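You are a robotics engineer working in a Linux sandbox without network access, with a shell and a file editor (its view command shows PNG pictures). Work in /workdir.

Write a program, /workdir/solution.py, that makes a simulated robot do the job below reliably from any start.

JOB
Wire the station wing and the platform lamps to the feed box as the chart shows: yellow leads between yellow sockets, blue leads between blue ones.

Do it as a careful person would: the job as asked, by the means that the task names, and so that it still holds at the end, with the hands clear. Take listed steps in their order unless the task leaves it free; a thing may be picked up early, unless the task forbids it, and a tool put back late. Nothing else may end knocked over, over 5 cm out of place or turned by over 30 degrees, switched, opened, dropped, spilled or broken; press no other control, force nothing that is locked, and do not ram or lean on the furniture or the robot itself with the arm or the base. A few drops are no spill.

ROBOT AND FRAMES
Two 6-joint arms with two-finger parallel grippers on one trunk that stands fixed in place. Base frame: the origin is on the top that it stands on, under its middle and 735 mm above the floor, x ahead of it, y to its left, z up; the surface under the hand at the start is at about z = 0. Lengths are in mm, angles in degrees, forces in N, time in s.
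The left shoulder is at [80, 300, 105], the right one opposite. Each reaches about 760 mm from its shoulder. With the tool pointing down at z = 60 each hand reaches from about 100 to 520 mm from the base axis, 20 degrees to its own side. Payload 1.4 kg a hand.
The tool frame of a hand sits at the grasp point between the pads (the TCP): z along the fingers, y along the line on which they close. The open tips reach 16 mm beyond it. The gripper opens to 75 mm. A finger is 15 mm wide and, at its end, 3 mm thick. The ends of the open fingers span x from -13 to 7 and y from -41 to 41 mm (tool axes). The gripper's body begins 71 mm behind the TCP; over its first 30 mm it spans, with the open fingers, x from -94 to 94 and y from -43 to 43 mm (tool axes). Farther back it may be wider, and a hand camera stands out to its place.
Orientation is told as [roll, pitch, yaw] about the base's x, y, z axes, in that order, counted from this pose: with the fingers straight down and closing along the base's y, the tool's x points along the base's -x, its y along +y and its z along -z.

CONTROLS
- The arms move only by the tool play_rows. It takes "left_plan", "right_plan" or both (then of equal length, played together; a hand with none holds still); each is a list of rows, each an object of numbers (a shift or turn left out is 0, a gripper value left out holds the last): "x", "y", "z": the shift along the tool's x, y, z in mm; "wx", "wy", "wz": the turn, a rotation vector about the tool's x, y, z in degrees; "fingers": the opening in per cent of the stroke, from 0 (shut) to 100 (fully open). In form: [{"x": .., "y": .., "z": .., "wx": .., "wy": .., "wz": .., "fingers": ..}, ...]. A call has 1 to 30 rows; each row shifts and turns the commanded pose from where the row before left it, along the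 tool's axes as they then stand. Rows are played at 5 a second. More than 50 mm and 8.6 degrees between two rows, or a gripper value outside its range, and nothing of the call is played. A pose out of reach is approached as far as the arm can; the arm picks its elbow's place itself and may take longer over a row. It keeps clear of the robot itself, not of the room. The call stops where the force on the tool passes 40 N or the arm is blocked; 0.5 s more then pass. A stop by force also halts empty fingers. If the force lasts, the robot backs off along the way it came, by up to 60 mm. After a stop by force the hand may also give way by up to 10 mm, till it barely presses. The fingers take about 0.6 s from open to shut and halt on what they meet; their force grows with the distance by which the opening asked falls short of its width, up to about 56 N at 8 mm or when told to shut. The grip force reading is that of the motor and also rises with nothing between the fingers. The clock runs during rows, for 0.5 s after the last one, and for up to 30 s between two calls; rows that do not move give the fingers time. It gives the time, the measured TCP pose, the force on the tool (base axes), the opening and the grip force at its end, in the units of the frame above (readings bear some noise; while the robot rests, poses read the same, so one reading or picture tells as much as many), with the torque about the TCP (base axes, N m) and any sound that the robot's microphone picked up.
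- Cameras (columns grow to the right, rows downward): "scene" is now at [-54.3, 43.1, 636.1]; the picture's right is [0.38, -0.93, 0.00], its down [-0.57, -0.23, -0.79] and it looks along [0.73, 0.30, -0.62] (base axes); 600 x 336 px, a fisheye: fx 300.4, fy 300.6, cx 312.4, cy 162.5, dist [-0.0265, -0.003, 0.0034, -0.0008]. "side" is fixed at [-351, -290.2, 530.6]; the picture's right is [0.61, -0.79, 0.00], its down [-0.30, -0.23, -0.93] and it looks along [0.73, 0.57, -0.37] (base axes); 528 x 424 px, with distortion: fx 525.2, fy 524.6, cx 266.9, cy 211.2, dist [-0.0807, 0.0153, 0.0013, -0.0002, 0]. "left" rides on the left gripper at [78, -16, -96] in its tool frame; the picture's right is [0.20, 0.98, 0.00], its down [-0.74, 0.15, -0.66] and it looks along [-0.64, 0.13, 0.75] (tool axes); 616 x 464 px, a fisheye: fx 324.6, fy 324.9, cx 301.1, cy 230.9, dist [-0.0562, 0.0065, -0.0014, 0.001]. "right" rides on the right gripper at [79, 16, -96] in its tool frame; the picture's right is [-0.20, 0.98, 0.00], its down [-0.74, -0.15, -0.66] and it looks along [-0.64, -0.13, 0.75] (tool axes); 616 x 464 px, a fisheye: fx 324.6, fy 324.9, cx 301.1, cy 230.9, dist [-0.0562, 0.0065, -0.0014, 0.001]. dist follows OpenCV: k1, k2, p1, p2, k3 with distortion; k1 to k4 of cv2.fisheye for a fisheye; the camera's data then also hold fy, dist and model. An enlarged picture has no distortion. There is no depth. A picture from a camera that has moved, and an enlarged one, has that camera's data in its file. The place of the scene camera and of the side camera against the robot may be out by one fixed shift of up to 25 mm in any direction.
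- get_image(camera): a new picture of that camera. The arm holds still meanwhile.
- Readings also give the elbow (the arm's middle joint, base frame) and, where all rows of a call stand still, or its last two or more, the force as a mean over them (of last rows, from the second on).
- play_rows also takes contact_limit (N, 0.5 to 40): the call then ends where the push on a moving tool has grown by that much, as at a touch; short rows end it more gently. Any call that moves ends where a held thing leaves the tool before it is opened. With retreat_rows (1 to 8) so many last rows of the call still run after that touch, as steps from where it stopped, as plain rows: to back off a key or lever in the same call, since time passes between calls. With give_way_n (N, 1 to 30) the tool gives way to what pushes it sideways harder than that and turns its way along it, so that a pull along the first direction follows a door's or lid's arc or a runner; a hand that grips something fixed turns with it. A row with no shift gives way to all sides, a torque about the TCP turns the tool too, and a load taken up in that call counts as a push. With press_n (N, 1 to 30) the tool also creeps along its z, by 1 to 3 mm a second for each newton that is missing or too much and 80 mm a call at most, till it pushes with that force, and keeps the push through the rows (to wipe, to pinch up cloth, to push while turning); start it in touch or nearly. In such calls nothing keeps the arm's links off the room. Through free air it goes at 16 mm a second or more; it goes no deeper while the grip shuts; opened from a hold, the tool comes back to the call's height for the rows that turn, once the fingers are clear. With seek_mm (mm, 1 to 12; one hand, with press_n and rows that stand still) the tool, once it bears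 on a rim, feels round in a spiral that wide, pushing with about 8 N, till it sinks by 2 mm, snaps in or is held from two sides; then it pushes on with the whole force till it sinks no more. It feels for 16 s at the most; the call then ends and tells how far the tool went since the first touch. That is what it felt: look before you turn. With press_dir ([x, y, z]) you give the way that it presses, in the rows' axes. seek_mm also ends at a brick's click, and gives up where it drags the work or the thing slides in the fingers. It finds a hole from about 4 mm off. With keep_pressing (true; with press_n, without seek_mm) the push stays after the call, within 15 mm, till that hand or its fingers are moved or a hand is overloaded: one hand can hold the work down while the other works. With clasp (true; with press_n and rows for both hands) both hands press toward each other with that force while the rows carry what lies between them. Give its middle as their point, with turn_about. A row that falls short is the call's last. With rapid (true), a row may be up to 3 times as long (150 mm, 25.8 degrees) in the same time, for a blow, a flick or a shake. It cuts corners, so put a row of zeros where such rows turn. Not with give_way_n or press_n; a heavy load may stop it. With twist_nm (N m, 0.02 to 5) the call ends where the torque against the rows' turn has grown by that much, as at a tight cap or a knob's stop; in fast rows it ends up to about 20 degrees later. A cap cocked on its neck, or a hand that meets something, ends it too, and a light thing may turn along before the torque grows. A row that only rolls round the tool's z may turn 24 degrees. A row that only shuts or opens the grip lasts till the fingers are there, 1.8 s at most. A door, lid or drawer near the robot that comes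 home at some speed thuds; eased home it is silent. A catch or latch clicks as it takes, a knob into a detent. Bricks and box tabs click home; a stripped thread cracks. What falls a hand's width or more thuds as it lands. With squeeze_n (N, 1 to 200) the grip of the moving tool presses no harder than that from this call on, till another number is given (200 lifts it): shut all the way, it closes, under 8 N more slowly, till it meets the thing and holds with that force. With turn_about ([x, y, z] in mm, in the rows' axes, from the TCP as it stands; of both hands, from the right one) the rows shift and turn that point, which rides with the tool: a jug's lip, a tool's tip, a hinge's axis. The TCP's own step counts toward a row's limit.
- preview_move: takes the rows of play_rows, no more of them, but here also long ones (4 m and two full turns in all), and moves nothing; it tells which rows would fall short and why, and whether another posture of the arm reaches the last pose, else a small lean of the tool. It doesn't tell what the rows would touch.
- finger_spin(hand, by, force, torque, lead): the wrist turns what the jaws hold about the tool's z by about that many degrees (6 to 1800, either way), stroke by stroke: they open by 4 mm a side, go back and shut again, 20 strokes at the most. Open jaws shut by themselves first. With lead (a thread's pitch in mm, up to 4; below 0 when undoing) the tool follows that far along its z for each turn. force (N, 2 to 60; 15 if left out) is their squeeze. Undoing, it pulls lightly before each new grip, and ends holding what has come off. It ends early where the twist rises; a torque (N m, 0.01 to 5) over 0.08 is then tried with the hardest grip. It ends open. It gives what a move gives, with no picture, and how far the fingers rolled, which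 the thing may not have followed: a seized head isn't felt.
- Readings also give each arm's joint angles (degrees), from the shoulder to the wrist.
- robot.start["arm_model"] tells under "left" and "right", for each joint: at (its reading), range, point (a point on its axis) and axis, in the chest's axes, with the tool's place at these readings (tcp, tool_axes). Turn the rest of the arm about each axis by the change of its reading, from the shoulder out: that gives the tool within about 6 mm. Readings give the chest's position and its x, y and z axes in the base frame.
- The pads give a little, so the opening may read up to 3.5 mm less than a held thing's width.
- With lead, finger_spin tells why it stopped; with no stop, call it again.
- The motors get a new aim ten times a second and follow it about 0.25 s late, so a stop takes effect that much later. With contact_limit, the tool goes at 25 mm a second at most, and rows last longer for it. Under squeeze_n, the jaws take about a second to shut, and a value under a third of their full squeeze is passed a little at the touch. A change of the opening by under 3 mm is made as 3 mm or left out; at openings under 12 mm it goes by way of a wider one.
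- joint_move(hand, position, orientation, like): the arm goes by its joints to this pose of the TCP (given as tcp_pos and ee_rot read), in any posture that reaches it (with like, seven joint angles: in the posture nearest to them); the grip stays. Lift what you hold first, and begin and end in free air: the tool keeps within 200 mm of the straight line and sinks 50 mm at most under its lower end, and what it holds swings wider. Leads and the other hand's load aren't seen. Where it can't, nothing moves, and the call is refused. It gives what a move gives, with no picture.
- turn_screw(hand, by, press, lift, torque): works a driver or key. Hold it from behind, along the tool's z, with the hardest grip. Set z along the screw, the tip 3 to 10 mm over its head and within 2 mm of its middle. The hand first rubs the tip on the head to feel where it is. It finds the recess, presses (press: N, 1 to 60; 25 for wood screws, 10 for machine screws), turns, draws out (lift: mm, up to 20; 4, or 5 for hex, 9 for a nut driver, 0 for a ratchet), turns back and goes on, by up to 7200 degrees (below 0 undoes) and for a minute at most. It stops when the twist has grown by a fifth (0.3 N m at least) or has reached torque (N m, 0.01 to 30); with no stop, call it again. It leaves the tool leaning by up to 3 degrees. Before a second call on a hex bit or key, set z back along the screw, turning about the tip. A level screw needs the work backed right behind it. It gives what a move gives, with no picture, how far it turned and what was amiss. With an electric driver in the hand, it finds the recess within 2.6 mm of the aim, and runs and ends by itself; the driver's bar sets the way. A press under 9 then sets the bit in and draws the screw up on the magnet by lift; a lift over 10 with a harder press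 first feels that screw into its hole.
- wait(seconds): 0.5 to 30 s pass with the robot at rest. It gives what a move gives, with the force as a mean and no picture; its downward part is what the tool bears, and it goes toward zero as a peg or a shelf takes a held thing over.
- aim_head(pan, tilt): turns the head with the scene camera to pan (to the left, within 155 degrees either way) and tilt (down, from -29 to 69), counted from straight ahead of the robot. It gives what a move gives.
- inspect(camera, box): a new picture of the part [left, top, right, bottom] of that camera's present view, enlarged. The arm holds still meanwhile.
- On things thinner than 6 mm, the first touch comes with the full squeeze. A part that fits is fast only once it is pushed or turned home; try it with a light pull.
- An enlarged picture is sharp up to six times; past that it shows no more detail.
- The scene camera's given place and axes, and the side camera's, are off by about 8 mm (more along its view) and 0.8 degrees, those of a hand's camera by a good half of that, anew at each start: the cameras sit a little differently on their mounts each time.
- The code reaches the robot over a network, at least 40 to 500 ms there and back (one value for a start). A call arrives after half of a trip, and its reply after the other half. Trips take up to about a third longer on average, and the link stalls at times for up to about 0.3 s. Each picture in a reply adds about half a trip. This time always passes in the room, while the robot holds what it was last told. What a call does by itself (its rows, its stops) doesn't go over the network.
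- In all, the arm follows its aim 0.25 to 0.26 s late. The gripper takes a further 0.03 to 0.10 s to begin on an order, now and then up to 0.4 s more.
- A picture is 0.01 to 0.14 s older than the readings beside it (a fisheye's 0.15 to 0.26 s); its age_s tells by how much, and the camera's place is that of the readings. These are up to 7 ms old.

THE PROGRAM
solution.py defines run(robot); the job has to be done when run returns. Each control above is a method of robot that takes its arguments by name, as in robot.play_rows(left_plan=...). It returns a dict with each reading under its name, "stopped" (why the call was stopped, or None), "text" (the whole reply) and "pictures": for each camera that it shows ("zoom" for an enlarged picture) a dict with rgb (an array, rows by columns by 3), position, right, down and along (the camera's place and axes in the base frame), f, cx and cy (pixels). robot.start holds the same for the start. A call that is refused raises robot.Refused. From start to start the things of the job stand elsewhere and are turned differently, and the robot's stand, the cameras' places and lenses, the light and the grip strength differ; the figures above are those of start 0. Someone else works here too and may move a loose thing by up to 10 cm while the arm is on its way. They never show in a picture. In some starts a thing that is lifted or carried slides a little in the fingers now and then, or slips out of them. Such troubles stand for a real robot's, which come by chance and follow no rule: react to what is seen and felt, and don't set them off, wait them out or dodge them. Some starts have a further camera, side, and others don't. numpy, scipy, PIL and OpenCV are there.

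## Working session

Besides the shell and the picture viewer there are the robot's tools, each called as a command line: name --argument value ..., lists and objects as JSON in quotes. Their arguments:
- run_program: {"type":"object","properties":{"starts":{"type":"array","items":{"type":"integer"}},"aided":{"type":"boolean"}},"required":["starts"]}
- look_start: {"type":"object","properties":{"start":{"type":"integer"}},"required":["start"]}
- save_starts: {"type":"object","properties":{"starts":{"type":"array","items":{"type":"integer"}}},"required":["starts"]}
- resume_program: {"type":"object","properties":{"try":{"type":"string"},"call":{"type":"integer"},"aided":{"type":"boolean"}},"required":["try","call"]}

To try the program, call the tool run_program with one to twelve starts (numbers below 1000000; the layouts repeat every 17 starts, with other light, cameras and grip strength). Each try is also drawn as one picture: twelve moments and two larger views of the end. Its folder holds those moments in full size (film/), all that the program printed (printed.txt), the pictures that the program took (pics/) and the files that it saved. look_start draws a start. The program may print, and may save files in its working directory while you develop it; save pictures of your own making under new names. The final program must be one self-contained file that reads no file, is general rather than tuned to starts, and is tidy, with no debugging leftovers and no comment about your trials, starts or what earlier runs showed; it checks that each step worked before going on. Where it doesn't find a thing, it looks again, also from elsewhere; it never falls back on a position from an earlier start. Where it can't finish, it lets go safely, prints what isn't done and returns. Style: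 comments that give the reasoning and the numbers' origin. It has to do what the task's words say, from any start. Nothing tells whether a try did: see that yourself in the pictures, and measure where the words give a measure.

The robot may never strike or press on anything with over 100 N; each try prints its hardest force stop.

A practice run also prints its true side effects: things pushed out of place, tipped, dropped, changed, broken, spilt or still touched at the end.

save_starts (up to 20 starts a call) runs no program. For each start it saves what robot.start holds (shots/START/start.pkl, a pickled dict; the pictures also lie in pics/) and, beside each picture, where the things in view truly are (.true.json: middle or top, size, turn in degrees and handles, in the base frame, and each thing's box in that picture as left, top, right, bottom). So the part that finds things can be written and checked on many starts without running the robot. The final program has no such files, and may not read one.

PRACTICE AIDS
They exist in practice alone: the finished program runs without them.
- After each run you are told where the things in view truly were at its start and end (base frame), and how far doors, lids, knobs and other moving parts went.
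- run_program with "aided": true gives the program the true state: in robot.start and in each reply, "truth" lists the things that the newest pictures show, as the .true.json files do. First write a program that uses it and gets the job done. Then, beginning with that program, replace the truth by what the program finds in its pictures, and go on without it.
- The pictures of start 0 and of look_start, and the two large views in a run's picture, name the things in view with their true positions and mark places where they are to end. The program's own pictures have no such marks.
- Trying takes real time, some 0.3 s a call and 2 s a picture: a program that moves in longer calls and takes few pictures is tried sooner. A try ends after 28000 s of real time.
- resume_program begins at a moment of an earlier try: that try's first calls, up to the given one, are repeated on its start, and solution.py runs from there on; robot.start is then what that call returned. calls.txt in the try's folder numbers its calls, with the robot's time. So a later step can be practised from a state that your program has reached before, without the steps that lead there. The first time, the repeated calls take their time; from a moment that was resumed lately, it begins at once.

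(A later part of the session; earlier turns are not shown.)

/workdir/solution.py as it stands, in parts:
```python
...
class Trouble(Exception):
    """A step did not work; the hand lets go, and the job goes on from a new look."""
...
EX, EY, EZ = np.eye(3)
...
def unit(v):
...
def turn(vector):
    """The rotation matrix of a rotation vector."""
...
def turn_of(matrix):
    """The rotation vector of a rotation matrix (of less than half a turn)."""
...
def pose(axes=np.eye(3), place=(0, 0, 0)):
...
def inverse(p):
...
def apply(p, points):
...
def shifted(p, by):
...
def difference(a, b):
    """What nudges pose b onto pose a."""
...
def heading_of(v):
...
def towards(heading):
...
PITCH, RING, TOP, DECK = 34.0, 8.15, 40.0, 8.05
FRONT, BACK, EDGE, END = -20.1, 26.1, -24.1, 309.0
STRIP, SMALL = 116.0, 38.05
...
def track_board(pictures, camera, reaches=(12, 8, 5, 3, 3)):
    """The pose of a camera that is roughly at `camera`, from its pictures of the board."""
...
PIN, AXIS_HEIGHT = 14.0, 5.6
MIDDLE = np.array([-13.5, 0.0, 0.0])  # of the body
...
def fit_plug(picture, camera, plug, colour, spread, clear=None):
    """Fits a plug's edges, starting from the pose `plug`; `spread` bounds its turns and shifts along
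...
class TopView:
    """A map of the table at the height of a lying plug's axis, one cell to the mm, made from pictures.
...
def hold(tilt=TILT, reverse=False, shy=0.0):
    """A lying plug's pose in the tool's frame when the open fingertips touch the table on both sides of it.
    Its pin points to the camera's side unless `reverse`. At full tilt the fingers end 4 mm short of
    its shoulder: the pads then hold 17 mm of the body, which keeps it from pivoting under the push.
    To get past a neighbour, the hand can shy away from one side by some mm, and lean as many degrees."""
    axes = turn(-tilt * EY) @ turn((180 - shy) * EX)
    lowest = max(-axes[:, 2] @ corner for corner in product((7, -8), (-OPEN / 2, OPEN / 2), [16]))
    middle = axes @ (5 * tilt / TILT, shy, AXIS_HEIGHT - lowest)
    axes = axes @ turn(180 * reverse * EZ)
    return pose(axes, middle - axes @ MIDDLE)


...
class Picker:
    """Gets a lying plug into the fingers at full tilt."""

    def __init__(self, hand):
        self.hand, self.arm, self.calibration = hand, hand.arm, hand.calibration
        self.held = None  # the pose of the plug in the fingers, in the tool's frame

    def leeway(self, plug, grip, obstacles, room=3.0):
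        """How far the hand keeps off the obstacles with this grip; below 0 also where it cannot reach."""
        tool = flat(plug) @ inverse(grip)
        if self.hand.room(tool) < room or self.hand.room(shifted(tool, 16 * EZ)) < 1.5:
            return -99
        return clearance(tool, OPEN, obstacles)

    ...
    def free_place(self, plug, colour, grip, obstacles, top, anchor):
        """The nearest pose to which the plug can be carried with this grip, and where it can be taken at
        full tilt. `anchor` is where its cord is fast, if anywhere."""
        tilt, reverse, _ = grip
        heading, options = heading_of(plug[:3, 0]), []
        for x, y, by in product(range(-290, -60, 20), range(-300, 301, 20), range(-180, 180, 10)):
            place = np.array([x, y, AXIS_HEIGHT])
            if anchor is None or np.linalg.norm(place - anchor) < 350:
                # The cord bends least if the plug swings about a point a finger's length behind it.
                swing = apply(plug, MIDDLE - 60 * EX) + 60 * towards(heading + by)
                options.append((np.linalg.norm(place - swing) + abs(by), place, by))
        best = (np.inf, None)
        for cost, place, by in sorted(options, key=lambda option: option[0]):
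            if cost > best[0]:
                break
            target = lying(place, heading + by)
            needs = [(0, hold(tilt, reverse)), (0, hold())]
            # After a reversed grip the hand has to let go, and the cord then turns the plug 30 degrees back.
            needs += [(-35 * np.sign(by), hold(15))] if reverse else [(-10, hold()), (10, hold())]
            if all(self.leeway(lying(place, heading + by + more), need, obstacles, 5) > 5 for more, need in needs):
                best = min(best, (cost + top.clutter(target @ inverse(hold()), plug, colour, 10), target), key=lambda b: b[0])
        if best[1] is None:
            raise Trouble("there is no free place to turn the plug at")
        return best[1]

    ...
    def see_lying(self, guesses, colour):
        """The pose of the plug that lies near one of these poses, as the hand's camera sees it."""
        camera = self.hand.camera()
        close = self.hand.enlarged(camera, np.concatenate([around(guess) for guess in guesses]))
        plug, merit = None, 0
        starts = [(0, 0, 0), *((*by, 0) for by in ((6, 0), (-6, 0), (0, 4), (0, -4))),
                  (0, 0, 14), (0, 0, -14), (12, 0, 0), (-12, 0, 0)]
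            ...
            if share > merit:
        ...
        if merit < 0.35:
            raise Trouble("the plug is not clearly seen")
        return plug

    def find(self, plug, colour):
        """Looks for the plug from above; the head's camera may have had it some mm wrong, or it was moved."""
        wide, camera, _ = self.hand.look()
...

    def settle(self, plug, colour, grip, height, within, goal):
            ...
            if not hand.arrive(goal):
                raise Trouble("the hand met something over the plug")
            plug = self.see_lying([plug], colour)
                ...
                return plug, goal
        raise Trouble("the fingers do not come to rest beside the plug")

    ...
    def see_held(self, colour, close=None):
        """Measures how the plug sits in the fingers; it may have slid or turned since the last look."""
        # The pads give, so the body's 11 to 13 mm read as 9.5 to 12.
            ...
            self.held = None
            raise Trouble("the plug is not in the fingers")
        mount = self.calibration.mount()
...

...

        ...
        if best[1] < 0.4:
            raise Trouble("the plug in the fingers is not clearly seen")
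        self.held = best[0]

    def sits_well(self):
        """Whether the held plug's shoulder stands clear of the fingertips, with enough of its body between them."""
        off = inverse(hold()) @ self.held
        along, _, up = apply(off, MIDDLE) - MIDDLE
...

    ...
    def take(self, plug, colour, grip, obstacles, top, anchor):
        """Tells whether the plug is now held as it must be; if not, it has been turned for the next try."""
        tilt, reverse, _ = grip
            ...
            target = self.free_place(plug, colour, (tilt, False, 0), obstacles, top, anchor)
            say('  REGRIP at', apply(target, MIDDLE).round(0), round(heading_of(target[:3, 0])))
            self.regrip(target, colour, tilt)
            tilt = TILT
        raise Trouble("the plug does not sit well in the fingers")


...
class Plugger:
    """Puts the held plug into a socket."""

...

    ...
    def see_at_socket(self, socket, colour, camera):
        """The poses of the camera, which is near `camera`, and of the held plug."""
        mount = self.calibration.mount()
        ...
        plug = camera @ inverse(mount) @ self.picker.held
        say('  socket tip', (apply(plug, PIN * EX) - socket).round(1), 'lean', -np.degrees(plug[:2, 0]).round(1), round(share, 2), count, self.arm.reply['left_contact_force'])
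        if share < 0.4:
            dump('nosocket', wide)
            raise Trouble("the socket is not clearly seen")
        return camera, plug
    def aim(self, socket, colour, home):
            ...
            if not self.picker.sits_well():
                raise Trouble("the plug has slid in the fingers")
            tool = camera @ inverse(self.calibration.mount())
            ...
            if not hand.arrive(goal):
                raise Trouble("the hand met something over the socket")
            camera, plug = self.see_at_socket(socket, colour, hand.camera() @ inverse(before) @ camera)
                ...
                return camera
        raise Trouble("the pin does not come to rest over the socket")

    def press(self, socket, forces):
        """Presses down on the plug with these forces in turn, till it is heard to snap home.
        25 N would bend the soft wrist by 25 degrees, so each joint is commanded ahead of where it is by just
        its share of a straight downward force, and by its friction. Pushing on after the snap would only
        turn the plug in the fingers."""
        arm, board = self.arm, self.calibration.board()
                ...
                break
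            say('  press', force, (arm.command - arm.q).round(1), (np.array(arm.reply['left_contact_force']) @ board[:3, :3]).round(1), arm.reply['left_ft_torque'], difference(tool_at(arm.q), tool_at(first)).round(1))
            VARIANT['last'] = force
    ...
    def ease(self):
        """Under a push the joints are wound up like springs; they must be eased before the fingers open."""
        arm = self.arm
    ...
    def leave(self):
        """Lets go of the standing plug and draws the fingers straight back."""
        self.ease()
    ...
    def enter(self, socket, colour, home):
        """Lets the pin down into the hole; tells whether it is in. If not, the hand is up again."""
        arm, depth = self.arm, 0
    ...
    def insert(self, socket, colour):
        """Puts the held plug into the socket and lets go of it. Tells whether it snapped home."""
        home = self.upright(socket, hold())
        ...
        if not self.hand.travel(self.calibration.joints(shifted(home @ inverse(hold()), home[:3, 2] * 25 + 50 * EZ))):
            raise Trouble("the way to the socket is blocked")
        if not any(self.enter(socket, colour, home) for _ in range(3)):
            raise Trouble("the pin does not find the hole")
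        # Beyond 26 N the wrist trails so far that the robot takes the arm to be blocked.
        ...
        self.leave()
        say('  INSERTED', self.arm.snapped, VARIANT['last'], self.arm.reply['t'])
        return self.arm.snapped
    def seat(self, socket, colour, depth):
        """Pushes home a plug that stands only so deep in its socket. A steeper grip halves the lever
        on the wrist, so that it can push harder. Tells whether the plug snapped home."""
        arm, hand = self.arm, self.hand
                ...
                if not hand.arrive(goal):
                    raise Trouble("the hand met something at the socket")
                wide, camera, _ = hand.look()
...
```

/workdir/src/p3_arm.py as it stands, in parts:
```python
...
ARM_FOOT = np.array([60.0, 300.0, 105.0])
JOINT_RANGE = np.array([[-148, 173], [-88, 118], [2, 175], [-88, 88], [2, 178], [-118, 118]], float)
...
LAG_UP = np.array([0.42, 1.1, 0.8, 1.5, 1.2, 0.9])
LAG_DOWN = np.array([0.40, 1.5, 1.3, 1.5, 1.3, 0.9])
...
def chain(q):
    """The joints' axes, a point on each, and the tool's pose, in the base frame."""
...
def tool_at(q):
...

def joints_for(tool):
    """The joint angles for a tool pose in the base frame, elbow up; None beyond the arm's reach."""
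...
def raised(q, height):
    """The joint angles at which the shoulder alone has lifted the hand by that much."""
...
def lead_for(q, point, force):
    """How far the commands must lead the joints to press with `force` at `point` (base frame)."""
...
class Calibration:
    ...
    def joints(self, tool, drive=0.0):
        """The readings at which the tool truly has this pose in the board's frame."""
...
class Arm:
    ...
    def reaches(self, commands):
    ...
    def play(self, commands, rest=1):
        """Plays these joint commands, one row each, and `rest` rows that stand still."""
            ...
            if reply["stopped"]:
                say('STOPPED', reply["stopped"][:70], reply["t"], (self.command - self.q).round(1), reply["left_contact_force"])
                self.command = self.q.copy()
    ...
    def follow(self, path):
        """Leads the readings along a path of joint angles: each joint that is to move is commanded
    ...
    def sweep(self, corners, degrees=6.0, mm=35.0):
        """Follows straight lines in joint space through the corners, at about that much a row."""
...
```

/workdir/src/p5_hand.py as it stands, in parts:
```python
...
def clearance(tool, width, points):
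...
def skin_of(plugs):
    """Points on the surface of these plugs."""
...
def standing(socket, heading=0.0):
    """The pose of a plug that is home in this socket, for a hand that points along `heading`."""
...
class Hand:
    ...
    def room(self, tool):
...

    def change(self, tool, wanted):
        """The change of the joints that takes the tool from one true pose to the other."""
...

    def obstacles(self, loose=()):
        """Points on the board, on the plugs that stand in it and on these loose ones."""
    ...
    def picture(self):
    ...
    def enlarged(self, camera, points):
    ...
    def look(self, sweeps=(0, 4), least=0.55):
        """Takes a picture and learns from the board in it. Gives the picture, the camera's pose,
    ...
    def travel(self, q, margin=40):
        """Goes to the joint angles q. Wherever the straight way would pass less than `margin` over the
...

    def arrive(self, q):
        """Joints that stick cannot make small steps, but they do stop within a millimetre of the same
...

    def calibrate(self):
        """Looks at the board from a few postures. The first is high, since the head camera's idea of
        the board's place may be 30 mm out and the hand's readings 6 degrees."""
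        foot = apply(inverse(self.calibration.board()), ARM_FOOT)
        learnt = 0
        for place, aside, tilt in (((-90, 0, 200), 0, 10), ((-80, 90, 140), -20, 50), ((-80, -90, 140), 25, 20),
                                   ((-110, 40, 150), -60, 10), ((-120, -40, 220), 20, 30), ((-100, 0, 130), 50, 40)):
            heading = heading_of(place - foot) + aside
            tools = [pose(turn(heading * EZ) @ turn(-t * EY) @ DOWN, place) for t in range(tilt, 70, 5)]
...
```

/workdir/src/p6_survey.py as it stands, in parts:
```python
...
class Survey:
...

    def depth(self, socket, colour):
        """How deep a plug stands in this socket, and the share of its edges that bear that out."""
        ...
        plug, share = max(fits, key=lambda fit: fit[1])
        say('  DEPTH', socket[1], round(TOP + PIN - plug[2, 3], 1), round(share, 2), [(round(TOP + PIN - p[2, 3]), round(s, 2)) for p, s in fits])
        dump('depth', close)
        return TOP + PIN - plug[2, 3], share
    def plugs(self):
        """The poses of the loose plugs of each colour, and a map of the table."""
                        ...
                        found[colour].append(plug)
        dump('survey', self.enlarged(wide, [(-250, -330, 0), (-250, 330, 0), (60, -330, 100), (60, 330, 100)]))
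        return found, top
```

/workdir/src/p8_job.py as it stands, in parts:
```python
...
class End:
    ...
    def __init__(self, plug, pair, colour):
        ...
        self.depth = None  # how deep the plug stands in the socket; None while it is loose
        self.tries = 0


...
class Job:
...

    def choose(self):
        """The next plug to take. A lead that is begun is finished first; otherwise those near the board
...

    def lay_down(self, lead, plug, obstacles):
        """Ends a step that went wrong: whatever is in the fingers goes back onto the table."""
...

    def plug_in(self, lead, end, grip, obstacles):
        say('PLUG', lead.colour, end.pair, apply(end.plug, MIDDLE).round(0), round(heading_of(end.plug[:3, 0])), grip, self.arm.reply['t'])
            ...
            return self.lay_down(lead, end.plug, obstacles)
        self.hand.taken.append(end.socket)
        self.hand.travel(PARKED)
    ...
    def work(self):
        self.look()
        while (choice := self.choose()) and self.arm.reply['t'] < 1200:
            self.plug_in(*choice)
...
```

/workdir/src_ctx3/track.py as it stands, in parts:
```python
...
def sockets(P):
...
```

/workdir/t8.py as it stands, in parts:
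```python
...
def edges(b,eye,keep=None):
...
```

View /workdir/v/a.png

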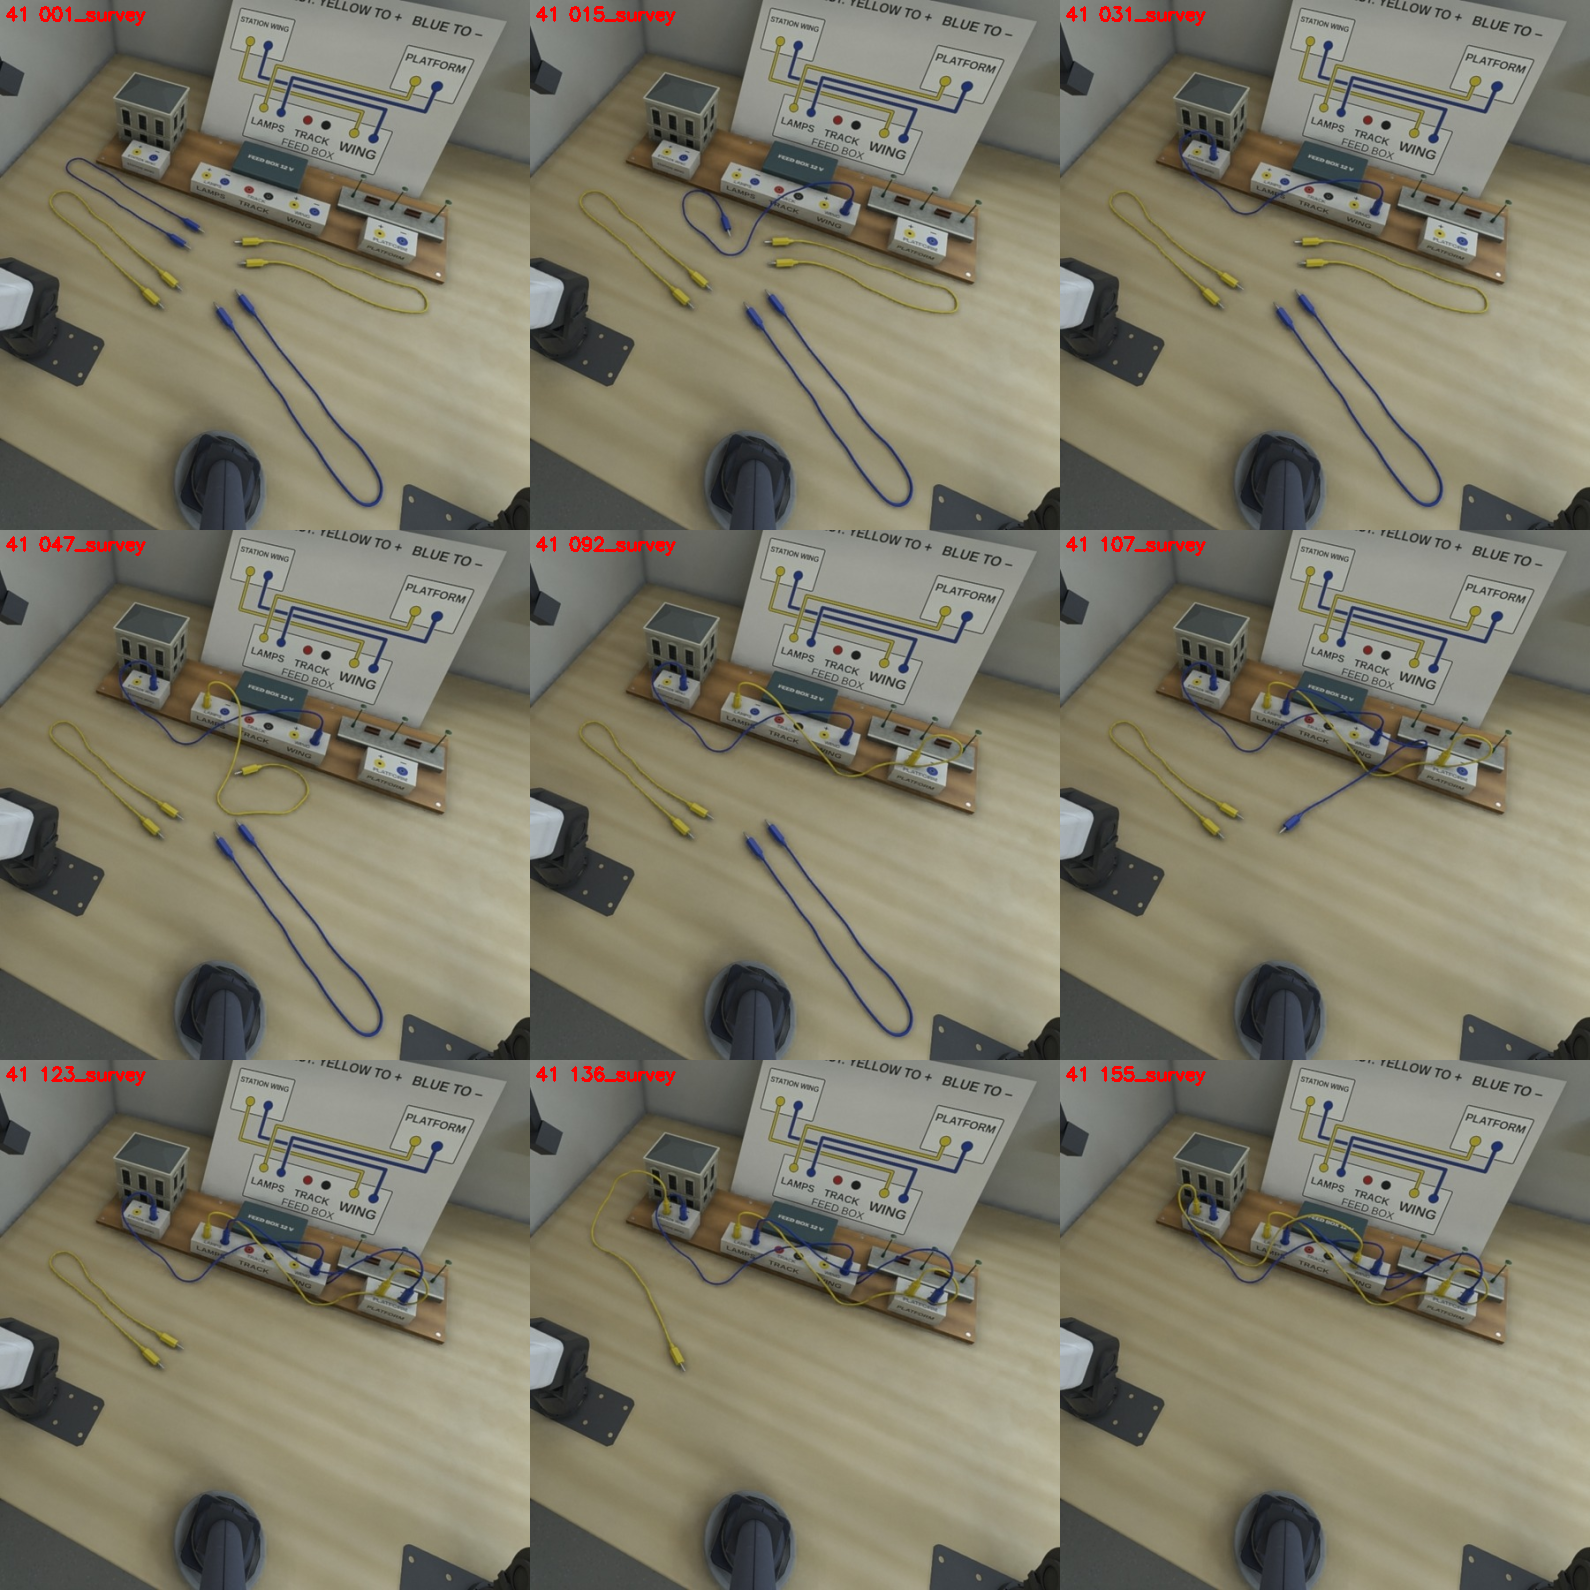

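```bash
cd /workdir && cp -r src src_ctx4
python3 - <<'E'
import re
p='src/p5_hand.py'; s=open(p).read()
old=s[s.index("    def change(self, tool, wanted):"):s.index("    def obstacles(self")]
new='''    def foot(self):
        return apply(inverse(self.calibration.board()), ARM_FOOT)

    def corrected(self, goal, tool, wanted, gain=1.0):
        """The joint angles to aim at instead of `goal`, which has brought the tool to `tool` and not to `wanted`.
        Where a joint of the wrist is at its end, the first three keep the place right at the cost of the turn."""
        board = self.calibration.board()
        start, end = joints_for(board @ tool), joints_for(board @ wanted)
        if start is None or end is None:
            raise Trouble("the place is out of reach")
        goal = goal + gain * (end - start)
        within = np.clip(goal, JOINT_RANGE[:, 0] + 2, JOINT_RANGE[:, 1] - 2)
        moves = moves_at(within)
        within[:3] += np.linalg.solve(moves[:3].T, (goal - within) @ moves)
        return within

    def shift(self, by, mm=10):
        """Moves the tool along a straight line, at about so many mm a row."""
        tool = self.tool()
        return self.arm.sweep([self.corrected(self.arm.q, tool, shifted(tool, by * k / 3)) for k in (1, 2, 3)], mm / 5, mm)

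    def rising(self, tool):
        """How the tool moves for each mm that the shoulder alone lifts it."""
        out = tool[:3, 3] - self.foot()
        return np.r_[-out[2] * out[:2] / (out[:2] @ out[:2]), 1]

    def sink(self, by):
        """Lets the hand down with the shoulder alone, which is exact, since friction holds the other joints.
        Each mm beyond a touch presses with about 0.3 N."""
        return self.arm.follow([raised(self.arm.q, -by * k / 3) for k in (1, 2, 3, 3)])

'''
s=s.replace(old,new)
old=s[s.index("    def arrive(self, q):"):s.index("    def calibrate(self):")]
new='''    def arrive(self, q, steeply=True):
        """Joints that stick cannot make small steps, but they do stop within a millimetre of the same
        place after the same run-up. So every fine move starts from about a degree back. The wrist turns
        against the shoulder's swing to keep the fingers in line, and against the elbow to come down steeply."""
        moves = moves_at(q)
        way = np.array([0.7, 1, 0.8, -1.4 if steeply else 1.2, -1.2 * np.sign(moves[4] @ moves[0]), 1.2])
        start, back = self.arm.q, q - way
        count = int(np.abs(back - start).max() / 2.5) + 1
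        return self.arm.follow([*np.linspace(start, back, count + 1)[1:], *np.linspace(back, q, 4)])

'''
s=s.replace(old,new)
s=s.replace('''        foot = apply(inverse(self.calibration.board()), ARM_FOOT)
        learnt = 0''','''        learnt = 0''').replace("heading_of(place - foot) + aside","heading_of(place - self.foot()) + aside")
open(p,'w').write(s)

p='src/p3_arm.py'; s=open(p).read()
s=s.replace('''def joints_for(tool):''','''def moves_at(q):
    """How the TCP moves for a degree of each joint."""
    axes, points, tool = chain(q)
    return np.radians(np.cross(axes, tool[:3, 3] - points))


def joints_for(tool):''')
open(p,'w').write(s)
E
cat > src/x_common.py <<'E'
import pickle,os
np.set_printoptions(precision=2,suppress=True,linewidth=200)
LOG=open('log.txt','w'); DUMPS=[0]; META=open('meta.pkl','wb')
def say(*a): print(*a,file=LOG,flush=True)
def dump(tag,p,**extra):
    DUMPS[0]+=1; name=f'd{DUMPS[0]:03d}_{tag}.jpg'
    cv2.imwrite(name,p.rgb[...,::-1].astype(np.uint8),[cv2.IMWRITE_JPEG_QUALITY,95,cv2.IMWRITE_JPEG_SAMPLING_FACTOR,cv2.IMWRITE_JPEG_SAMPLING_FACTOR_444])
    pickle.dump(dict(name=name,tag=tag,focal=p.focal,centre=p.centre,read=p.read,fisheye=p.fisheye,**extra),META); META.flush()
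    say('   #',DUMPS[0],tag)
def say_if(c,*a):
    if c: say(*a)
E
sed -i '/PREVIEWED/d' src/p3_arm.py
cat > src/p7_work.py <<'E'


# ---------------------------------------------------------------- picking up and putting down
# A plug lies flat but goes in upright, so the hand must turn by 90 degrees with it. It holds the
# plug leaning back as far as its body allows, and then stands 56 degrees from upright at the socket.

TILT = 34.0
OPEN = 22.0   # 4.5 mm of play beside a plug, and clear of its neighbour 34 mm away
HOVER = 16.0  # the fingertips then pass 5 mm over a lying plug


def hold(tilt=TILT, reverse=False, shy=0.0):
    """A lying plug's pose in the tool's frame when the open fingertips touch the table on both sides of it.
    Its pin points to the camera's side unless `reverse`. At full tilt the fingers end 4 mm short of
    its shoulder: the pads then hold 17 mm of the body, which keeps it from pivoting under the push.
    To get past a neighbour, the hand can shy away from one side by some mm, and lean twice as many degrees."""
    axes = turn(-tilt * EY) @ turn((180 - 2 * shy) * EX)
    lowest = max(-axes[:, 2] @ corner for corner in product((7, -8), (-OPEN / 2, OPEN / 2), [16]))
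    middle = axes @ (5 * tilt / TILT, shy, AXIS_HEIGHT - lowest)
    axes = axes @ turn(180 * reverse * EZ)
    return pose(axes, middle - axes @ MIDDLE)


def lying(middle, heading):
    axes = turn(heading * EZ)
    return pose(axes, middle - axes @ MIDDLE)


def flat(plug):
    return lying(apply(plug, MIDDLE), heading_of(plug[:3, 0]))


def around(plug):
    return apply(plug, [(PIN + 3, 0, 0), (-40, 0, 0), (-13, 15, 0), (-13, -15, 0)])


class Picker:
    """Gets a lying plug into the fingers at full tilt."""

    def __init__(self, hand):
        self.hand, self.arm, self.calibration = hand, hand.arm, hand.calibration
        self.held = None  # the pose of the plug in the fingers, in the tool's frame

    def leeway(self, plug, grip, obstacles, room=3.0):
        """How far the hand keeps off the obstacles with this grip; below 0 also where it cannot reach."""
        tool = flat(plug) @ inverse(grip)
        if self.hand.room(tool) < room or self.hand.room(shifted(tool, HOVER * EZ)) < 0:
            return -99
        return clearance(tool, OPEN, obstacles)

    def best_grip(self, plug, colour, obstacles, top, failed=()):
        """The cost, the arguments for `hold` and the leeway of the easiest grip on this plug."""
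        options = []
        for tilt, reverse in product((TILT, 25, 15, 5, -5, -15, -25), (False, True)):
            detour = 60 if reverse else 0 if tilt == TILT else 15
            detour += sum(30 for old in failed if abs(old[0] - tilt) < 15 and old[1] == reverse)
            for shy in (0, 2, -2):
                leeway = self.leeway(plug, hold(tilt, reverse, shy), obstacles)
                if leeway == -99 and not shy:
                    break
                clutter = top.clutter(flat(plug) @ inverse(hold(tilt, reverse, shy)), plug, colour)
                options.append((detour + abs(tilt - 15) / 5 + 4 * abs(shy) + 6 * max(4 - leeway, 0) ** 1.5 + clutter,
                                (tilt, reverse, shy), leeway))
        return min(options, default=(np.inf, None, -99))

    def free_place(self, plug, colour, grip, obstacles, top, anchor):
        """The nearest pose to which the plug can be carried with this grip, and where it can be held at
        full tilt. `anchor` is where its cord is fast, if anywhere."""
        tilt, reverse, _ = grip
        heading, options = heading_of(plug[:3, 0]), []
        for x, y, by in product(range(-290, -60, 20), range(-300, 301, 20), range(-180, 180, 10)):
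            place = np.array([x, y, AXIS_HEIGHT])
            if anchor is None or np.linalg.norm(place - anchor) < 370:
                # The cord bends least if the plug swings about a point a finger's length behind it.
                swing = apply(plug, MIDDLE - 60 * EX) + 60 * towards(heading + by)
                options.append((np.linalg.norm(place - swing) + abs(by), place, by))
        best = (np.inf, None)
        for cost, place, by in sorted(options, key=lambda option: option[0]):
            if cost > best[0]:
                break
            target = lying(place, heading + by)
            # After a reversed grip the hand has to let go, and the cord then turns the plug 30 degrees back.
            needs = [(0, hold(tilt, reverse)), (-35 * np.sign(by), hold(15)) if reverse else (0, hold())]
            if all(self.leeway(lying(place, heading + by + more), need, obstacles, 6) > 7 for more, need in needs):
                best = min(best, (cost + top.clutter(target @ inverse(hold()), plug, colour, 10), target), key=lambda b: b[0])
        if best[1] is None:
            raise Trouble("there is no free place to turn the plug at")
        return best[1]

    def go_over(self, tool, height, margin=40):
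        """Travels to that height over this pose of the tool."""
        q = self.calibration.joints(tool)
        if q is None or not self.hand.travel(self.hand.corrected(q, tool, shifted(tool, height * EZ)), margin):
            raise Trouble("the hand cannot get there")

    def see_lying(self, guesses, colour):
        """The pose of the plug that lies near one of these poses, as the hand's camera sees it."""
        camera = self.hand.camera()
        close = self.hand.enlarged(camera, np.concatenate([around(guess) for guess in guesses]))
        plug, merit = None, 0
        starts = [(0, 0, 0), *((*by, 0) for by in ((6, 0), (-6, 0), (0, 4), (0, -4))),
                  (0, 0, 14), (0, 0, -14), (12, 0, 0), (-12, 0, 0)]
        for roll, (along, aside, by), guess in product((0, 30), starts, guesses):
            start = lying(apply(guess, MIDDLE + (along, aside, 0)), heading_of(guess[:3, 0]) + by) @ pose(turn(roll * EX))
            fit, share = fit_plug(close, camera, start, colour, (8, 5, 10, 5, 5, 4), self.hand.past_fingers)
            # A fit that floats over the table or sinks into it has most likely caught the wrong edges.
            share -= 0.02 * max(abs(apply(fit, MIDDLE)[2] - AXIS_HEIGHT) - 3, 0)
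            if share > merit:
                plug, merit = fit, share
            if merit > 0.72:
                break
        say('  lying', merit and apply(plug, MIDDLE).round(1), merit and round(heading_of(plug[:3, 0])), merit and np.degrees(plug[2, :2]).round(0), round(merit, 2), (roll, along, aside, by))
        dump('lying', close, camera=camera, guesses=guesses, colour=colour, tool=self.hand.tool(), width=self.arm.width, fit=plug, share=merit)
        if merit < 0.3:
            raise Trouble("the plug is not clearly seen")
        return plug

    def find(self, plug, colour):
        """Looks for the plug from above; the head's camera may have had it some mm wrong, or it was moved."""
        wide, camera, _ = self.hand.look()
        middle, heading = apply(plug, MIDDLE), heading_of(plug[:3, 0])
        found = [apply(p, MIDDLE) for p, _ in TopView([(wide, self.hand.camera())], middle - 70, middle + 70).plugs(colour, 0.5)]
        found = [place for place in found if np.linalg.norm(place - middle) < 18]
        dump('find', wide, camera=camera, plug=plug, colour=colour)
        return self.see_lying([lying(place, heading) for place in [middle] + found[:1]], colour)

    def land(self, plug, colour, grip, width):
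        """Sets the fingertips down on the table so that the plug lies at `grip` in the tool's frame.
        They hover, looking and correcting, till the way down will pass the plug's widest line rightly."""
        arm, hand = self.arm, self.hand
        arm.grip(60)
        self.go_over(flat(plug) @ inverse(grip), 52)
        plug = self.find(plug, colour)
        arm.grip(width)
        goal = arm.q
        for attempt in range(6):
            up = AXIS_HEIGHT * EZ + (HOVER - AXIS_HEIGHT) * hand.rising(plug)
            goal = hand.corrected(goal, hand.tool(), shifted(flat(plug) @ inverse(grip), up), 1 if attempt < 2 else 0.7)
            if not hand.arrive(goal):
                raise Trouble("the hand met something over the plug")
            plug = self.see_lying([plug], colour)
            miss = apply(hand.tool() @ grip, MIDDLE) - apply(plug, MIDDLE) - up
            along, aside, _ = (miss - miss[2] * hand.rising(plug)) @ flat(plug)[:3, :3]
            say('  hover', round(along, 1), round(aside, 1), round(miss[2], 1))
            if max(abs(along) - 0.5, abs(aside), abs(miss[2]) - 3.5) < 1.3 + 0.3 * attempt:
                hand.sink(HOVER + miss[2] + 4)
                say('  landed', (apply(hand.tool() @ grip, MIDDLE) - apply(plug, MIDDLE)) @ flat(plug)[:3, :3], arm.reply['left_contact_force'])
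                return plug
        raise Trouble("the fingers do not come to rest beside the plug")

    def nudge(self, plug, colour, obstacles, top):
        """Draws a plug away from the board's edge with the shut fingers, as far as makes it easiest to take."""
        arm, hand, middle = self.arm, self.hand, apply(plug, MIDDLE)
        way = min(range(6, 40, 3), key=lambda d: d / 3 + self.best_grip(shifted(plug, -d * EX), colour, obstacles, top)[0])
        # The tips, 6 mm thick, lean off the box and go between its face and the plug's flat top.
        gap = (6.4 + 4) / max(abs(plug[1, 0]), 0.7) + 8 * abs(plug[0, 0])
        tip = np.array([min(middle[0] + gap, (middle[0] + 6 + FRONT - 3) / 2 + 0.5), middle[1], 0])
        tall = obstacles[obstacles[:, 2] > DECK + 4]
        tools = [pose(turn(-15 * EY) @ turn(heading * EZ) @ turn(-tilt * EY) @ turn(180 * EX), tip) @ pose(place=-16 * EZ)
                 for heading in (90, -90) for tilt in (0, 10, -10, 20, -20)]
        tool = max(tools, key=lambda t: min(hand.room(t), 8) + min(clearance(t, 0, tall), 3))
        say('  NUDGE', way, tip, [round(hand.room(t)) for t in tools], round(hand.room(tool)), round(clearance(tool, 0, tall), 1))
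        grip = inverse(tool) @ flat(plug)
        plug = self.land(plug, colour, grip, 0)
        # The soft wrist trails by some mm, so the readings have to tell when the stroke is done.
        goal, end = raised(arm.q, -6), apply(plug, MIDDLE)[0] - way + 6.4 + 3
        for _ in range(15):
            left = apply(hand.tool(), 16 * EZ)[0] - end
            say('  stroke', round(left, 1), apply(hand.tool(), 16 * EZ), arm.reply['left_contact_force'])
            if left < 1.5:
                break
            goal = hand.corrected(goal, hand.tool(), shifted(hand.tool(), -max(0.6 * left, 3) * EX))
            arm.sweep([goal], 1, 5)
        dump('nudged', hand.picture())
        self.lift()

    def lift(self):
        """Lifts the hand off the table: first with the shoulder alone, then up and away from the board."""
        self.hand.sink(-12)
        self.hand.shift(35 * EZ - 8 * EX)

    def shut(self, grip, colour):
        self.arm.grip(0)
        self.held = grip
        say('  grip', self.arm.width, self.arm.reply['t'])
        self.lift()
        self.see_held(colour)

    def see_held(self, colour, close=None):
        """Measures how the plug sits in the fingers; it may have slid or turned since the last look."""
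        # The pads give, so the body's 11 to 13 mm read as 9.5 to 12.
        if self.arm.width < 7.5:
            self.held = None
            raise Trouble("the plug is not in the fingers")
        mount = self.calibration.mount()
        close = close or self.hand.enlarged(mount, around(self.held))

        def clear(points):
            return (np.abs(points[:, 1]) < 4) | (points @ (0.83, 0, 0.56) > 16)

        best = (None, 0)
        for shift, pivot, roll in product((0, -6, 6), (0, -15, 15), (0, 30)):
            start = self.held @ pose(turn(pivot * EY) @ turn(roll * EX), (shift, 0, 0))
            best = max(best, fit_plug(close, mount, start, colour, (10, 8, 2, 4, 2, 3), clear), key=lambda fit: fit[1])
            if best[1] > 0.62:
                break
        say('  held', best[1] and turn_of(inverse(hold()) @ best[0]).round(0), best[1] and (apply(inverse(hold()) @ best[0], MIDDLE) - MIDDLE).round(1), round(best[1], 2), self.arm.width)
        dump('held', close, camera=mount, guess=self.held, colour=colour, width=self.arm.width, fit=best[0], share=best[1])
        if best[1] < 0.3:
            raise Trouble("the plug in the fingers is not clearly seen")
        self.held = best[0]

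    def sits_well(self):
        """Whether the held plug's shoulder stands clear of the fingertips, with enough of its body between them.
        With the hand over 62 degrees from upright at the socket, its camera would touch the table."""
        along, _, up = apply(inverse(hold()) @ self.held, MIDDLE) - MIDDLE
        return -3.5 < along < 7 and -5 < up < 4 and 42 < np.degrees(np.arccos(self.held[2, 0])) < 62 and self.arm.width < 13.2

    def put_down(self, target, grip):
        """Brings the held plug down at this pose, till the fingertips bear on the table."""
        tool = target @ inverse(grip)
        self.go_over(tool, 30, 20)
        self.hand.arrive(self.calibration.joints(shifted(tool, 10 * self.hand.rising(tool))))
        self.hand.sink(20)

    def let_go(self):
        self.arm.grip(OPEN, squeeze_n=200)
        self.held = None
        self.lift()

    def pivot(self, target, colour, tilt):
        """Lays the plug down and leans the hand back to full tilt. The table keeps the plug level, so that
        it turns between the lightly shut pads and its cord cannot pull it away."""
        arm = self.arm
        self.put_down(target, hold(tilt))
        # Where the hand stopped is where the table is; it aims 5 mm under that to keep in touch.
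        target = shifted(target, (apply(self.hand.tool() @ hold(tilt), MIDDLE)[2] - AXIS_HEIGHT - 5) * EZ)
        say('  down', target[2, 3] + 5 - AXIS_HEIGHT, arm.reply['left_contact_force'])
        arm.grip(0, squeeze_n=5)
        arm.follow([self.calibration.joints(target @ inverse(hold(t)))
                    for t in np.linspace(tilt, TILT + 1, int((TILT - tilt) / 3) + 2)[1:]])
        say('  pivoted', difference(self.hand.tool(), target @ inverse(hold())), arm.width, arm.reply['left_contact_force'])
        # For a moment the fingers are just loose, so that the plug drops flat onto the table.
        arm.grip(15, squeeze_n=200)
        self.shut(hold(), colour)

    def take(self, plug, colour, grip, obstacles, top, anchor):
        """Tells whether the plug is now held as it must be; if not, it has been turned for the next try."""
        tilt, reverse, _ = grip
        self.land(plug, colour, hold(*grip), OPEN)
        self.shut(hold(tilt, reverse), colour)
        if tilt == TILT and not reverse and self.sits_well():
            return True
        target = self.free_place(plug, colour, grip, obstacles, top, anchor)
        say('  TURN to' if reverse else '  REGRIP at', apply(target, MIDDLE).round(0), round(heading_of(target[:3, 0])))
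        if reverse:
            self.put_down(target, hold(tilt, True))
            self.let_go()
            return False
        self.pivot(target, colour, tilt)
        if not self.sits_well():
            raise Trouble("the plug does not sit well in the fingers")
        return True


# ---------------------------------------------------------------- plugging in

class Plugger:
    """Puts the held plug into a socket."""

    def __init__(self, picker):
        self.picker, self.hand, self.arm, self.calibration = picker, picker.hand, picker.arm, picker.calibration

    def upright(self, socket, grip, wish=0):
        """The pose of a plug that is home in the socket, for a hand with this grip that heads as near
        to `wish` as its joints and the neighbouring plugs allow."""
        radial = heading_of(socket - self.hand.foot())
        neighbours = skin_of(standing(other) for other in self.hand.taken if (other != socket).any())

        def merit(heading):
            tool = standing(socket, heading) @ inverse(grip)
            return (min(self.hand.room(tool), 12) * 10 + min(clearance(tool, OPEN, neighbours), 8) * 10
                    - abs(heading - wish) * 0.6 - abs(heading - radial) * 0.5)

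        return standing(socket, max(range(-45, 46, 5), key=merit))

    def see_at_socket(self, socket, colour, camera):
        """The poses of the camera, which is near `camera`, and of the held plug."""
        mount = self.calibration.mount()
        points = np.r_[around(camera @ inverse(mount) @ self.picker.held), [socket + (0, 12, -4), socket - (0, 12, 4)]]
        close, wide = self.hand.enlarged(camera, points), self.hand.picture()
        self.picker.see_held(colour, close)
        best = (None, None, 0, 0)
        for drop in (0, 4, -4, 8):
            best = max(best, track_board([wide], shifted(camera, -drop * EZ)), key=lambda fit: fit[3])
            if best[2] > 0.7:
                break
        camera, _, share, count = track_board([close, wide], best[0], (5, 3, 3))
        plug = camera @ inverse(mount) @ self.picker.held
        say('  socket tip', (apply(plug, PIN * EX) - socket).round(1), 'lean', -np.degrees(plug[:2, 0]).round(1), round(share, 2), count, self.arm.reply['left_contact_force'])
        if share < 0.4:
            dump('nosocket', wide, camera=camera)
            raise Trouble("the socket is not clearly seen")
        return camera, plug

    def aim(self, socket, colour, home):
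        """Brings the pin's tip to 3.5 mm over the hole, whose funnel takes it from 2 mm off.
        Gives the camera's pose and the tip's height."""
        hand, goal = self.hand, self.arm.q
        # On the way down the shoulder will lean the plug 2 degrees forward, so it starts leaning back.
        home = home @ pose(place=PIN * EX) @ pose(turn(2 * EY)) @ pose(place=-PIN * EX)
        wide, camera, _ = hand.look()
        dump('aim', wide, camera=camera)
        self.picker.see_held(colour)
        for attempt in range(8):
            if not self.picker.sits_well():
                raise Trouble("the plug has slid in the fingers")
            # The plug's roll about its own axis is of no account.
            axis = self.picker.held[:3, 0]
            up = unit(np.cross(axis, -EY))
            held = pose(np.c_[axis, np.cross(up, axis), up], self.picker.held[:3, 3])
            wanted = shifted(home, PIN * EZ + (9 if attempt == 0 else 3.5) * hand.rising(home)) @ inverse(held)
            goal = hand.corrected(goal, camera @ inverse(self.calibration.mount()), wanted, 1 if attempt < 2 else 0.6)
            before = hand.camera()
            if not hand.arrive(goal, steeply=False):
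                raise Trouble("the hand met something over the socket")
            camera, plug = self.see_at_socket(socket, colour, hand.camera() @ inverse(before) @ camera)
            miss = apply(plug, PIN * EX) - socket
            if np.linalg.norm(miss - miss[2] * hand.rising(home)) < 0.7 + 0.2 * attempt and miss[2] < 11:
                return camera, miss[2]
        raise Trouble("the pin does not come to rest over the socket")

    def press(self, socket, forces):
        """Presses down on the plug with these forces in turn, till it is heard to snap home.
        25 N would bend the soft wrist by 25 degrees, so each joint is commanded ahead of where it is by just
        its share of a straight downward force, and by its friction. Pushing on after the snap would only
        turn the plug in the fingers."""
        arm, board = self.arm, self.calibration.board()
        first, friction = arm.q, np.array((0, LAG_UP[1], LAG_UP[2], -LAG_DOWN[3], 0, 0))
        for force in forces:
            commands = np.linspace(arm.command, arm.q + friction + lead_for(arm.q, apply(board, socket), -force * board[:3, 2]), 4)[1:]
            if arm.snapped or not (arm.reaches(commands) and arm.play(commands, 2)):
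                break
            say('  press', force, (arm.command - arm.q).round(1), (np.array(arm.reply['left_contact_force']) @ board[:3, :3]).round(1), arm.reply['left_ft_torque'], difference(tool_at(arm.q), tool_at(first)).round(1))
            if np.linalg.norm(turn_of(inverse(tool_at(first)) @ tool_at(arm.q))) > 7:
                break  # the plug is turning in the fingers

    def ease(self):
        """Under a push the joints are wound up like springs; they must be eased before the fingers open."""
        arm = self.arm
        arm.play(np.linspace(arm.command, arm.q, int(np.abs(arm.command - arm.q).max() / 3) + 2)[1:])

    def leave(self):
        """Lets go of the standing plug and draws the fingers straight back."""
        self.ease()
        self.arm.grip(OPEN)
        self.picker.held = None
        self.hand.shift(-45 * self.hand.tool()[:3, 2], 8)

    def enter(self, socket, colour, home):
        """Lets the pin down into the hole; tells whether it is in. If not, the hand is up again."""
        arm, depth = self.arm, 0
        camera, height = self.aim(socket, colour, home)
        arm.snapped = False
        try:
            # The pin slides in freely for 4 mm; if it has not under 8 N, it stands on the rim.
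            self.hand.sink(height + 5)
            self.press(socket, [8])
            depth = TOP - apply(self.see_at_socket(socket, colour, shifted(camera, -(height + 4) * EZ))[1], PIN * EX)[2]
        finally:
            inside = depth > 2 or arm.snapped
            if not inside:
                self.ease()
                self.hand.shift(20 * EZ, 5)
        return inside

    def insert(self, socket, colour, wish):
        """Puts the held plug into the socket and lets go of it. Tells whether it snapped home."""
        home = self.upright(socket, hold(), wish)
        say('  SOCKET', socket[1], round(heading_of(-home[:3, 2])))
        if not self.hand.travel(self.calibration.joints(shifted(home @ inverse(hold()), home[:3, 2] * 25 + 50 * EZ))):
            raise Trouble("the way to the socket is blocked")
        if not any(self.enter(socket, colour, home) for _ in range(3)):
            raise Trouble("the pin does not find the hole")
        # Beyond 22 N the wrist trails so far that the robot may take the arm to be blocked.
        self.press(socket, range(10, 23, 2))
        self.leave()
        say('  INSERTED', self.arm.snapped, self.arm.reply['t'])
        return self.arm.snapped

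    def seat(self, socket, colour, depth):
        """Pushes home a plug that stands only so deep in its socket. A steeper grip halves the lever
        on the wrist, so that it can push harder. Tells whether the plug snapped home."""
        arm, hand, mount = self.arm, self.hand, self.calibration.mount()
        for steeper in (26, 21, 16, 10, 0):
            grip = hold() @ pose(place=MIDDLE + 2 * EX) @ pose(turn(steeper * EY)) @ pose(place=-MIDDLE - 2 * EX)
            tool = shifted(self.upright(socket, grip), (PIN - depth) * EZ) @ inverse(grip)
            if hand.room(tool) > 6:
                break
        say('  SEAT', socket[1], round(depth, 1), steeper, round(heading_of(tool[:3, 2])))
        arm.grip(OPEN)
        if not hand.travel(self.calibration.joints(shifted(tool, -60 * tool[:3, 2]))):
            raise Trouble("the way to the socket is blocked")
        goal, camera = arm.q, hand.look()[1]
        try:
            for back in (25, 0, 0, 0, 0):
                goal = hand.corrected(goal, camera @ inverse(mount), shifted(tool, -back * tool[:3, 2]))
                if not hand.arrive(goal):
                    raise Trouble("the hand met something at the socket")
                wide, camera, _ = hand.look()
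                dump('seat', wide, camera=camera)
                say('  seat', back, difference(camera @ inverse(mount), tool).round(1))
                if np.linalg.norm((camera @ inverse(mount) - tool)[:3, 3]) < 2:
                    break
            if arm.grip(0) < 7.5:
                raise Trouble("the plug is not in the fingers")
            say('  grip', arm.width)
            arm.snapped = False
            self.press(socket, (6, 10, 14, 17, 20, 23, 26, 29, 32, 35))
        finally:
            self.leave()
        say('  SEATED', arm.snapped, arm.reply['t'])
        return arm.snapped
E
python3 - <<'E'
p='/workdir/src/p8_job.py'; s=open(p).read()
s=s.replace('''        self.tries = 0
''','''        self.tries, self.failed = 0, []  # how often it was gone for, and the grips that came to nothing

    @property
    def at_feed_box(self):
        return abs(self.socket[1]) < STRIP
''')
old=s[s.index("    def choose(self):"):s.index("    def lay_down(self")]
new='''    def turn_of_hand(self, end):
        """The heading that the hand should have at this end's socket. A plug's cord arches to the hand's side,
        along the feed box, and would come down on the other pair's sockets. So the pair that is filled first
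        gets a hand turned by 40 degrees, which lays its cords to the front: the one that the arm can reach so."""
        wish = 40 * np.sign(heading_of(-self.hand.foot()))
        return wish if end.at_feed_box and wish * end.socket[1] < 0 else 0

    def rank(self, lead, end):
        """The order of the ends. Those for the station and the platform come first, nearest the board first,
        while no cords hang there. At the feed box each pair is filled from the middle outwards."""
        if not end.at_feed_box:
            return -0.6 * max(other.plug[0, 3] for other in lead.loose)
        return 300 + 120 * (self.turn_of_hand(end) == 0) + 1.5 * abs(end.socket[1])

    def choose(self):
        """The next plug to take."""
        options = []
        lying_ends = [(lead, end) for lead in self.leads for end in lead.loose if end.seen]
        for lead, end in sorted(lying_ends, key=lambda pair: self.rank(*pair)):
            cost = self.rank(lead, end) + 12 * end.tries ** 2
            if end.tries < 10 and all(cost < option[0] for option in options):
                obstacles = self.hand.obstacles(other.plug for _, other in lying_ends if other is not end)
                effort, grip, leeway = self.picker.best_grip(end.plug, lead.colour, obstacles, self.top, end.failed)
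                say('    option', lead.colour, end.pair, apply(end.plug, MIDDLE).round(0), round(heading_of(end.plug[:3, 0])), round(cost), round(effort), grip, round(leeway, 1))
                if grip is not None:
                    options.append((cost + min(effort, 200) / 5, lead, end, grip, leeway, obstacles))
        return min(options, key=lambda option: option[0])[1:] if options else None

'''
s=s.replace(old,new)
old=s[s.index("    def plug_in(self"):s.index("        self.hand.taken.append")]
new='''    def plug_in(self, lead, end, grip, leeway, obstacles):
        say('PLUG', lead.colour, end.pair, apply(end.plug, MIDDLE).round(0), round(heading_of(end.plug[:3, 0])), grip, round(leeway, 1), self.arm.reply['t'])
        say_if(False, self.survey.depth(end.socket, lead.colour, 'empty'))
        end.tries += 1
        lead.handled = True
        try:
            if leeway < 2 and apply(end.plug, MIDDLE)[0] > -55:
                return self.picker.nudge(end.plug, lead.colour, obstacles, self.top)
            if not self.picker.take(end.plug, lead.colour, grip, obstacles, self.top, lead.anchor):
                return
            snapped = self.plugger.insert(end.socket, lead.colour, self.turn_of_hand(end))
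        except Trouble as trouble:
            say('TROUBLE', trouble)
            if self.picker.held is None:
                end.failed.append(grip)
            return self.lay_down(lead, end.plug, obstacles)
'''
s=s.replace(old,new)
s=s.replace("self.arm.reply['t'] < 1200","self.arm.reply['t'] < LIMIT")
open(p,'w').write(s)
p='/workdir/src/p6_survey.py'; s=open(p).read()
s=s.replace("def depth(self, socket, colour):","def depth(self, socket, colour, tag='depth'):").replace("say('  DEPTH',","say('  ' + tag.upper(),").replace("dump('depth', close)","dump(tag, close, camera=camera, socket=socket, colour=colour)")
s=s.replace("dump('survey', self.enlarged(wide, [(-250, -330, 0), (-250, 330, 0), (60, -330, 100), (60, 330, 100)]))","dump('survey', self.enlarged(wide, [(-250, -330, 0), (-250, 330, 0), (60, -330, 100), (60, 330, 100)]), camera=self.camera)")
open(p,'w').write(s)
E
echo "LIMIT=170" > src/x_limit.py; python3 build.py src/x_common.py src/x_limit.py && python3 -m pyflakes solution.py 2>/dev/null | head; grep -n "hand.change\|VARIANT" solution.py; cat t19.py
```

```text
import pickle,time,sys; import core; from core import *
from t17 import load
core.say=lambda *a:print(*a); core.dump=lambda *a:None
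np.set_printoptions(precision=1,suppress=True,linewidth=200)
g=hold(0,False,7); t=inverse(g); print('tool in plug',t[:3,3],-t[:3,2],apply(t,[(0,13,16),(0,-13,16)]))
class R: pass
for s in (1,4,5,9,13,15):
    D=pickle.load(open(f'runs/014_start{s}/out.pkl','rb')); cam=D['camera']
    r=R(); r.start=pickle.load(open(f'shots/{s}/start.pkl','rb'))
    job=Job(r); job.hand=Hand(r,job.arm,D['board']); job.picker=Picker(job.hand)
    job.top=top=TopView([(load(d),cam) for d in D['tiles']+[D['wide']]],(-450,-520),(60,520))
    t0=time.time()
    for c in OUTSIDE: job.leads+=pair_up(c,[p for p,_ in top.plugs(c) if p[0,3]<EDGE][:4])
    print('start',s); lead,plug,grip,ob=job.choose(); t1=time.time()
    print(lead.colour,plug[:3,3],grip)
    tg=job.picker.free_place(plug,grip,ob,top,None); print(apply(tg,MIDDLE),heading_of(tg[:3,0]),round(t1-t0,1),round(time.time()-t1,1))
```

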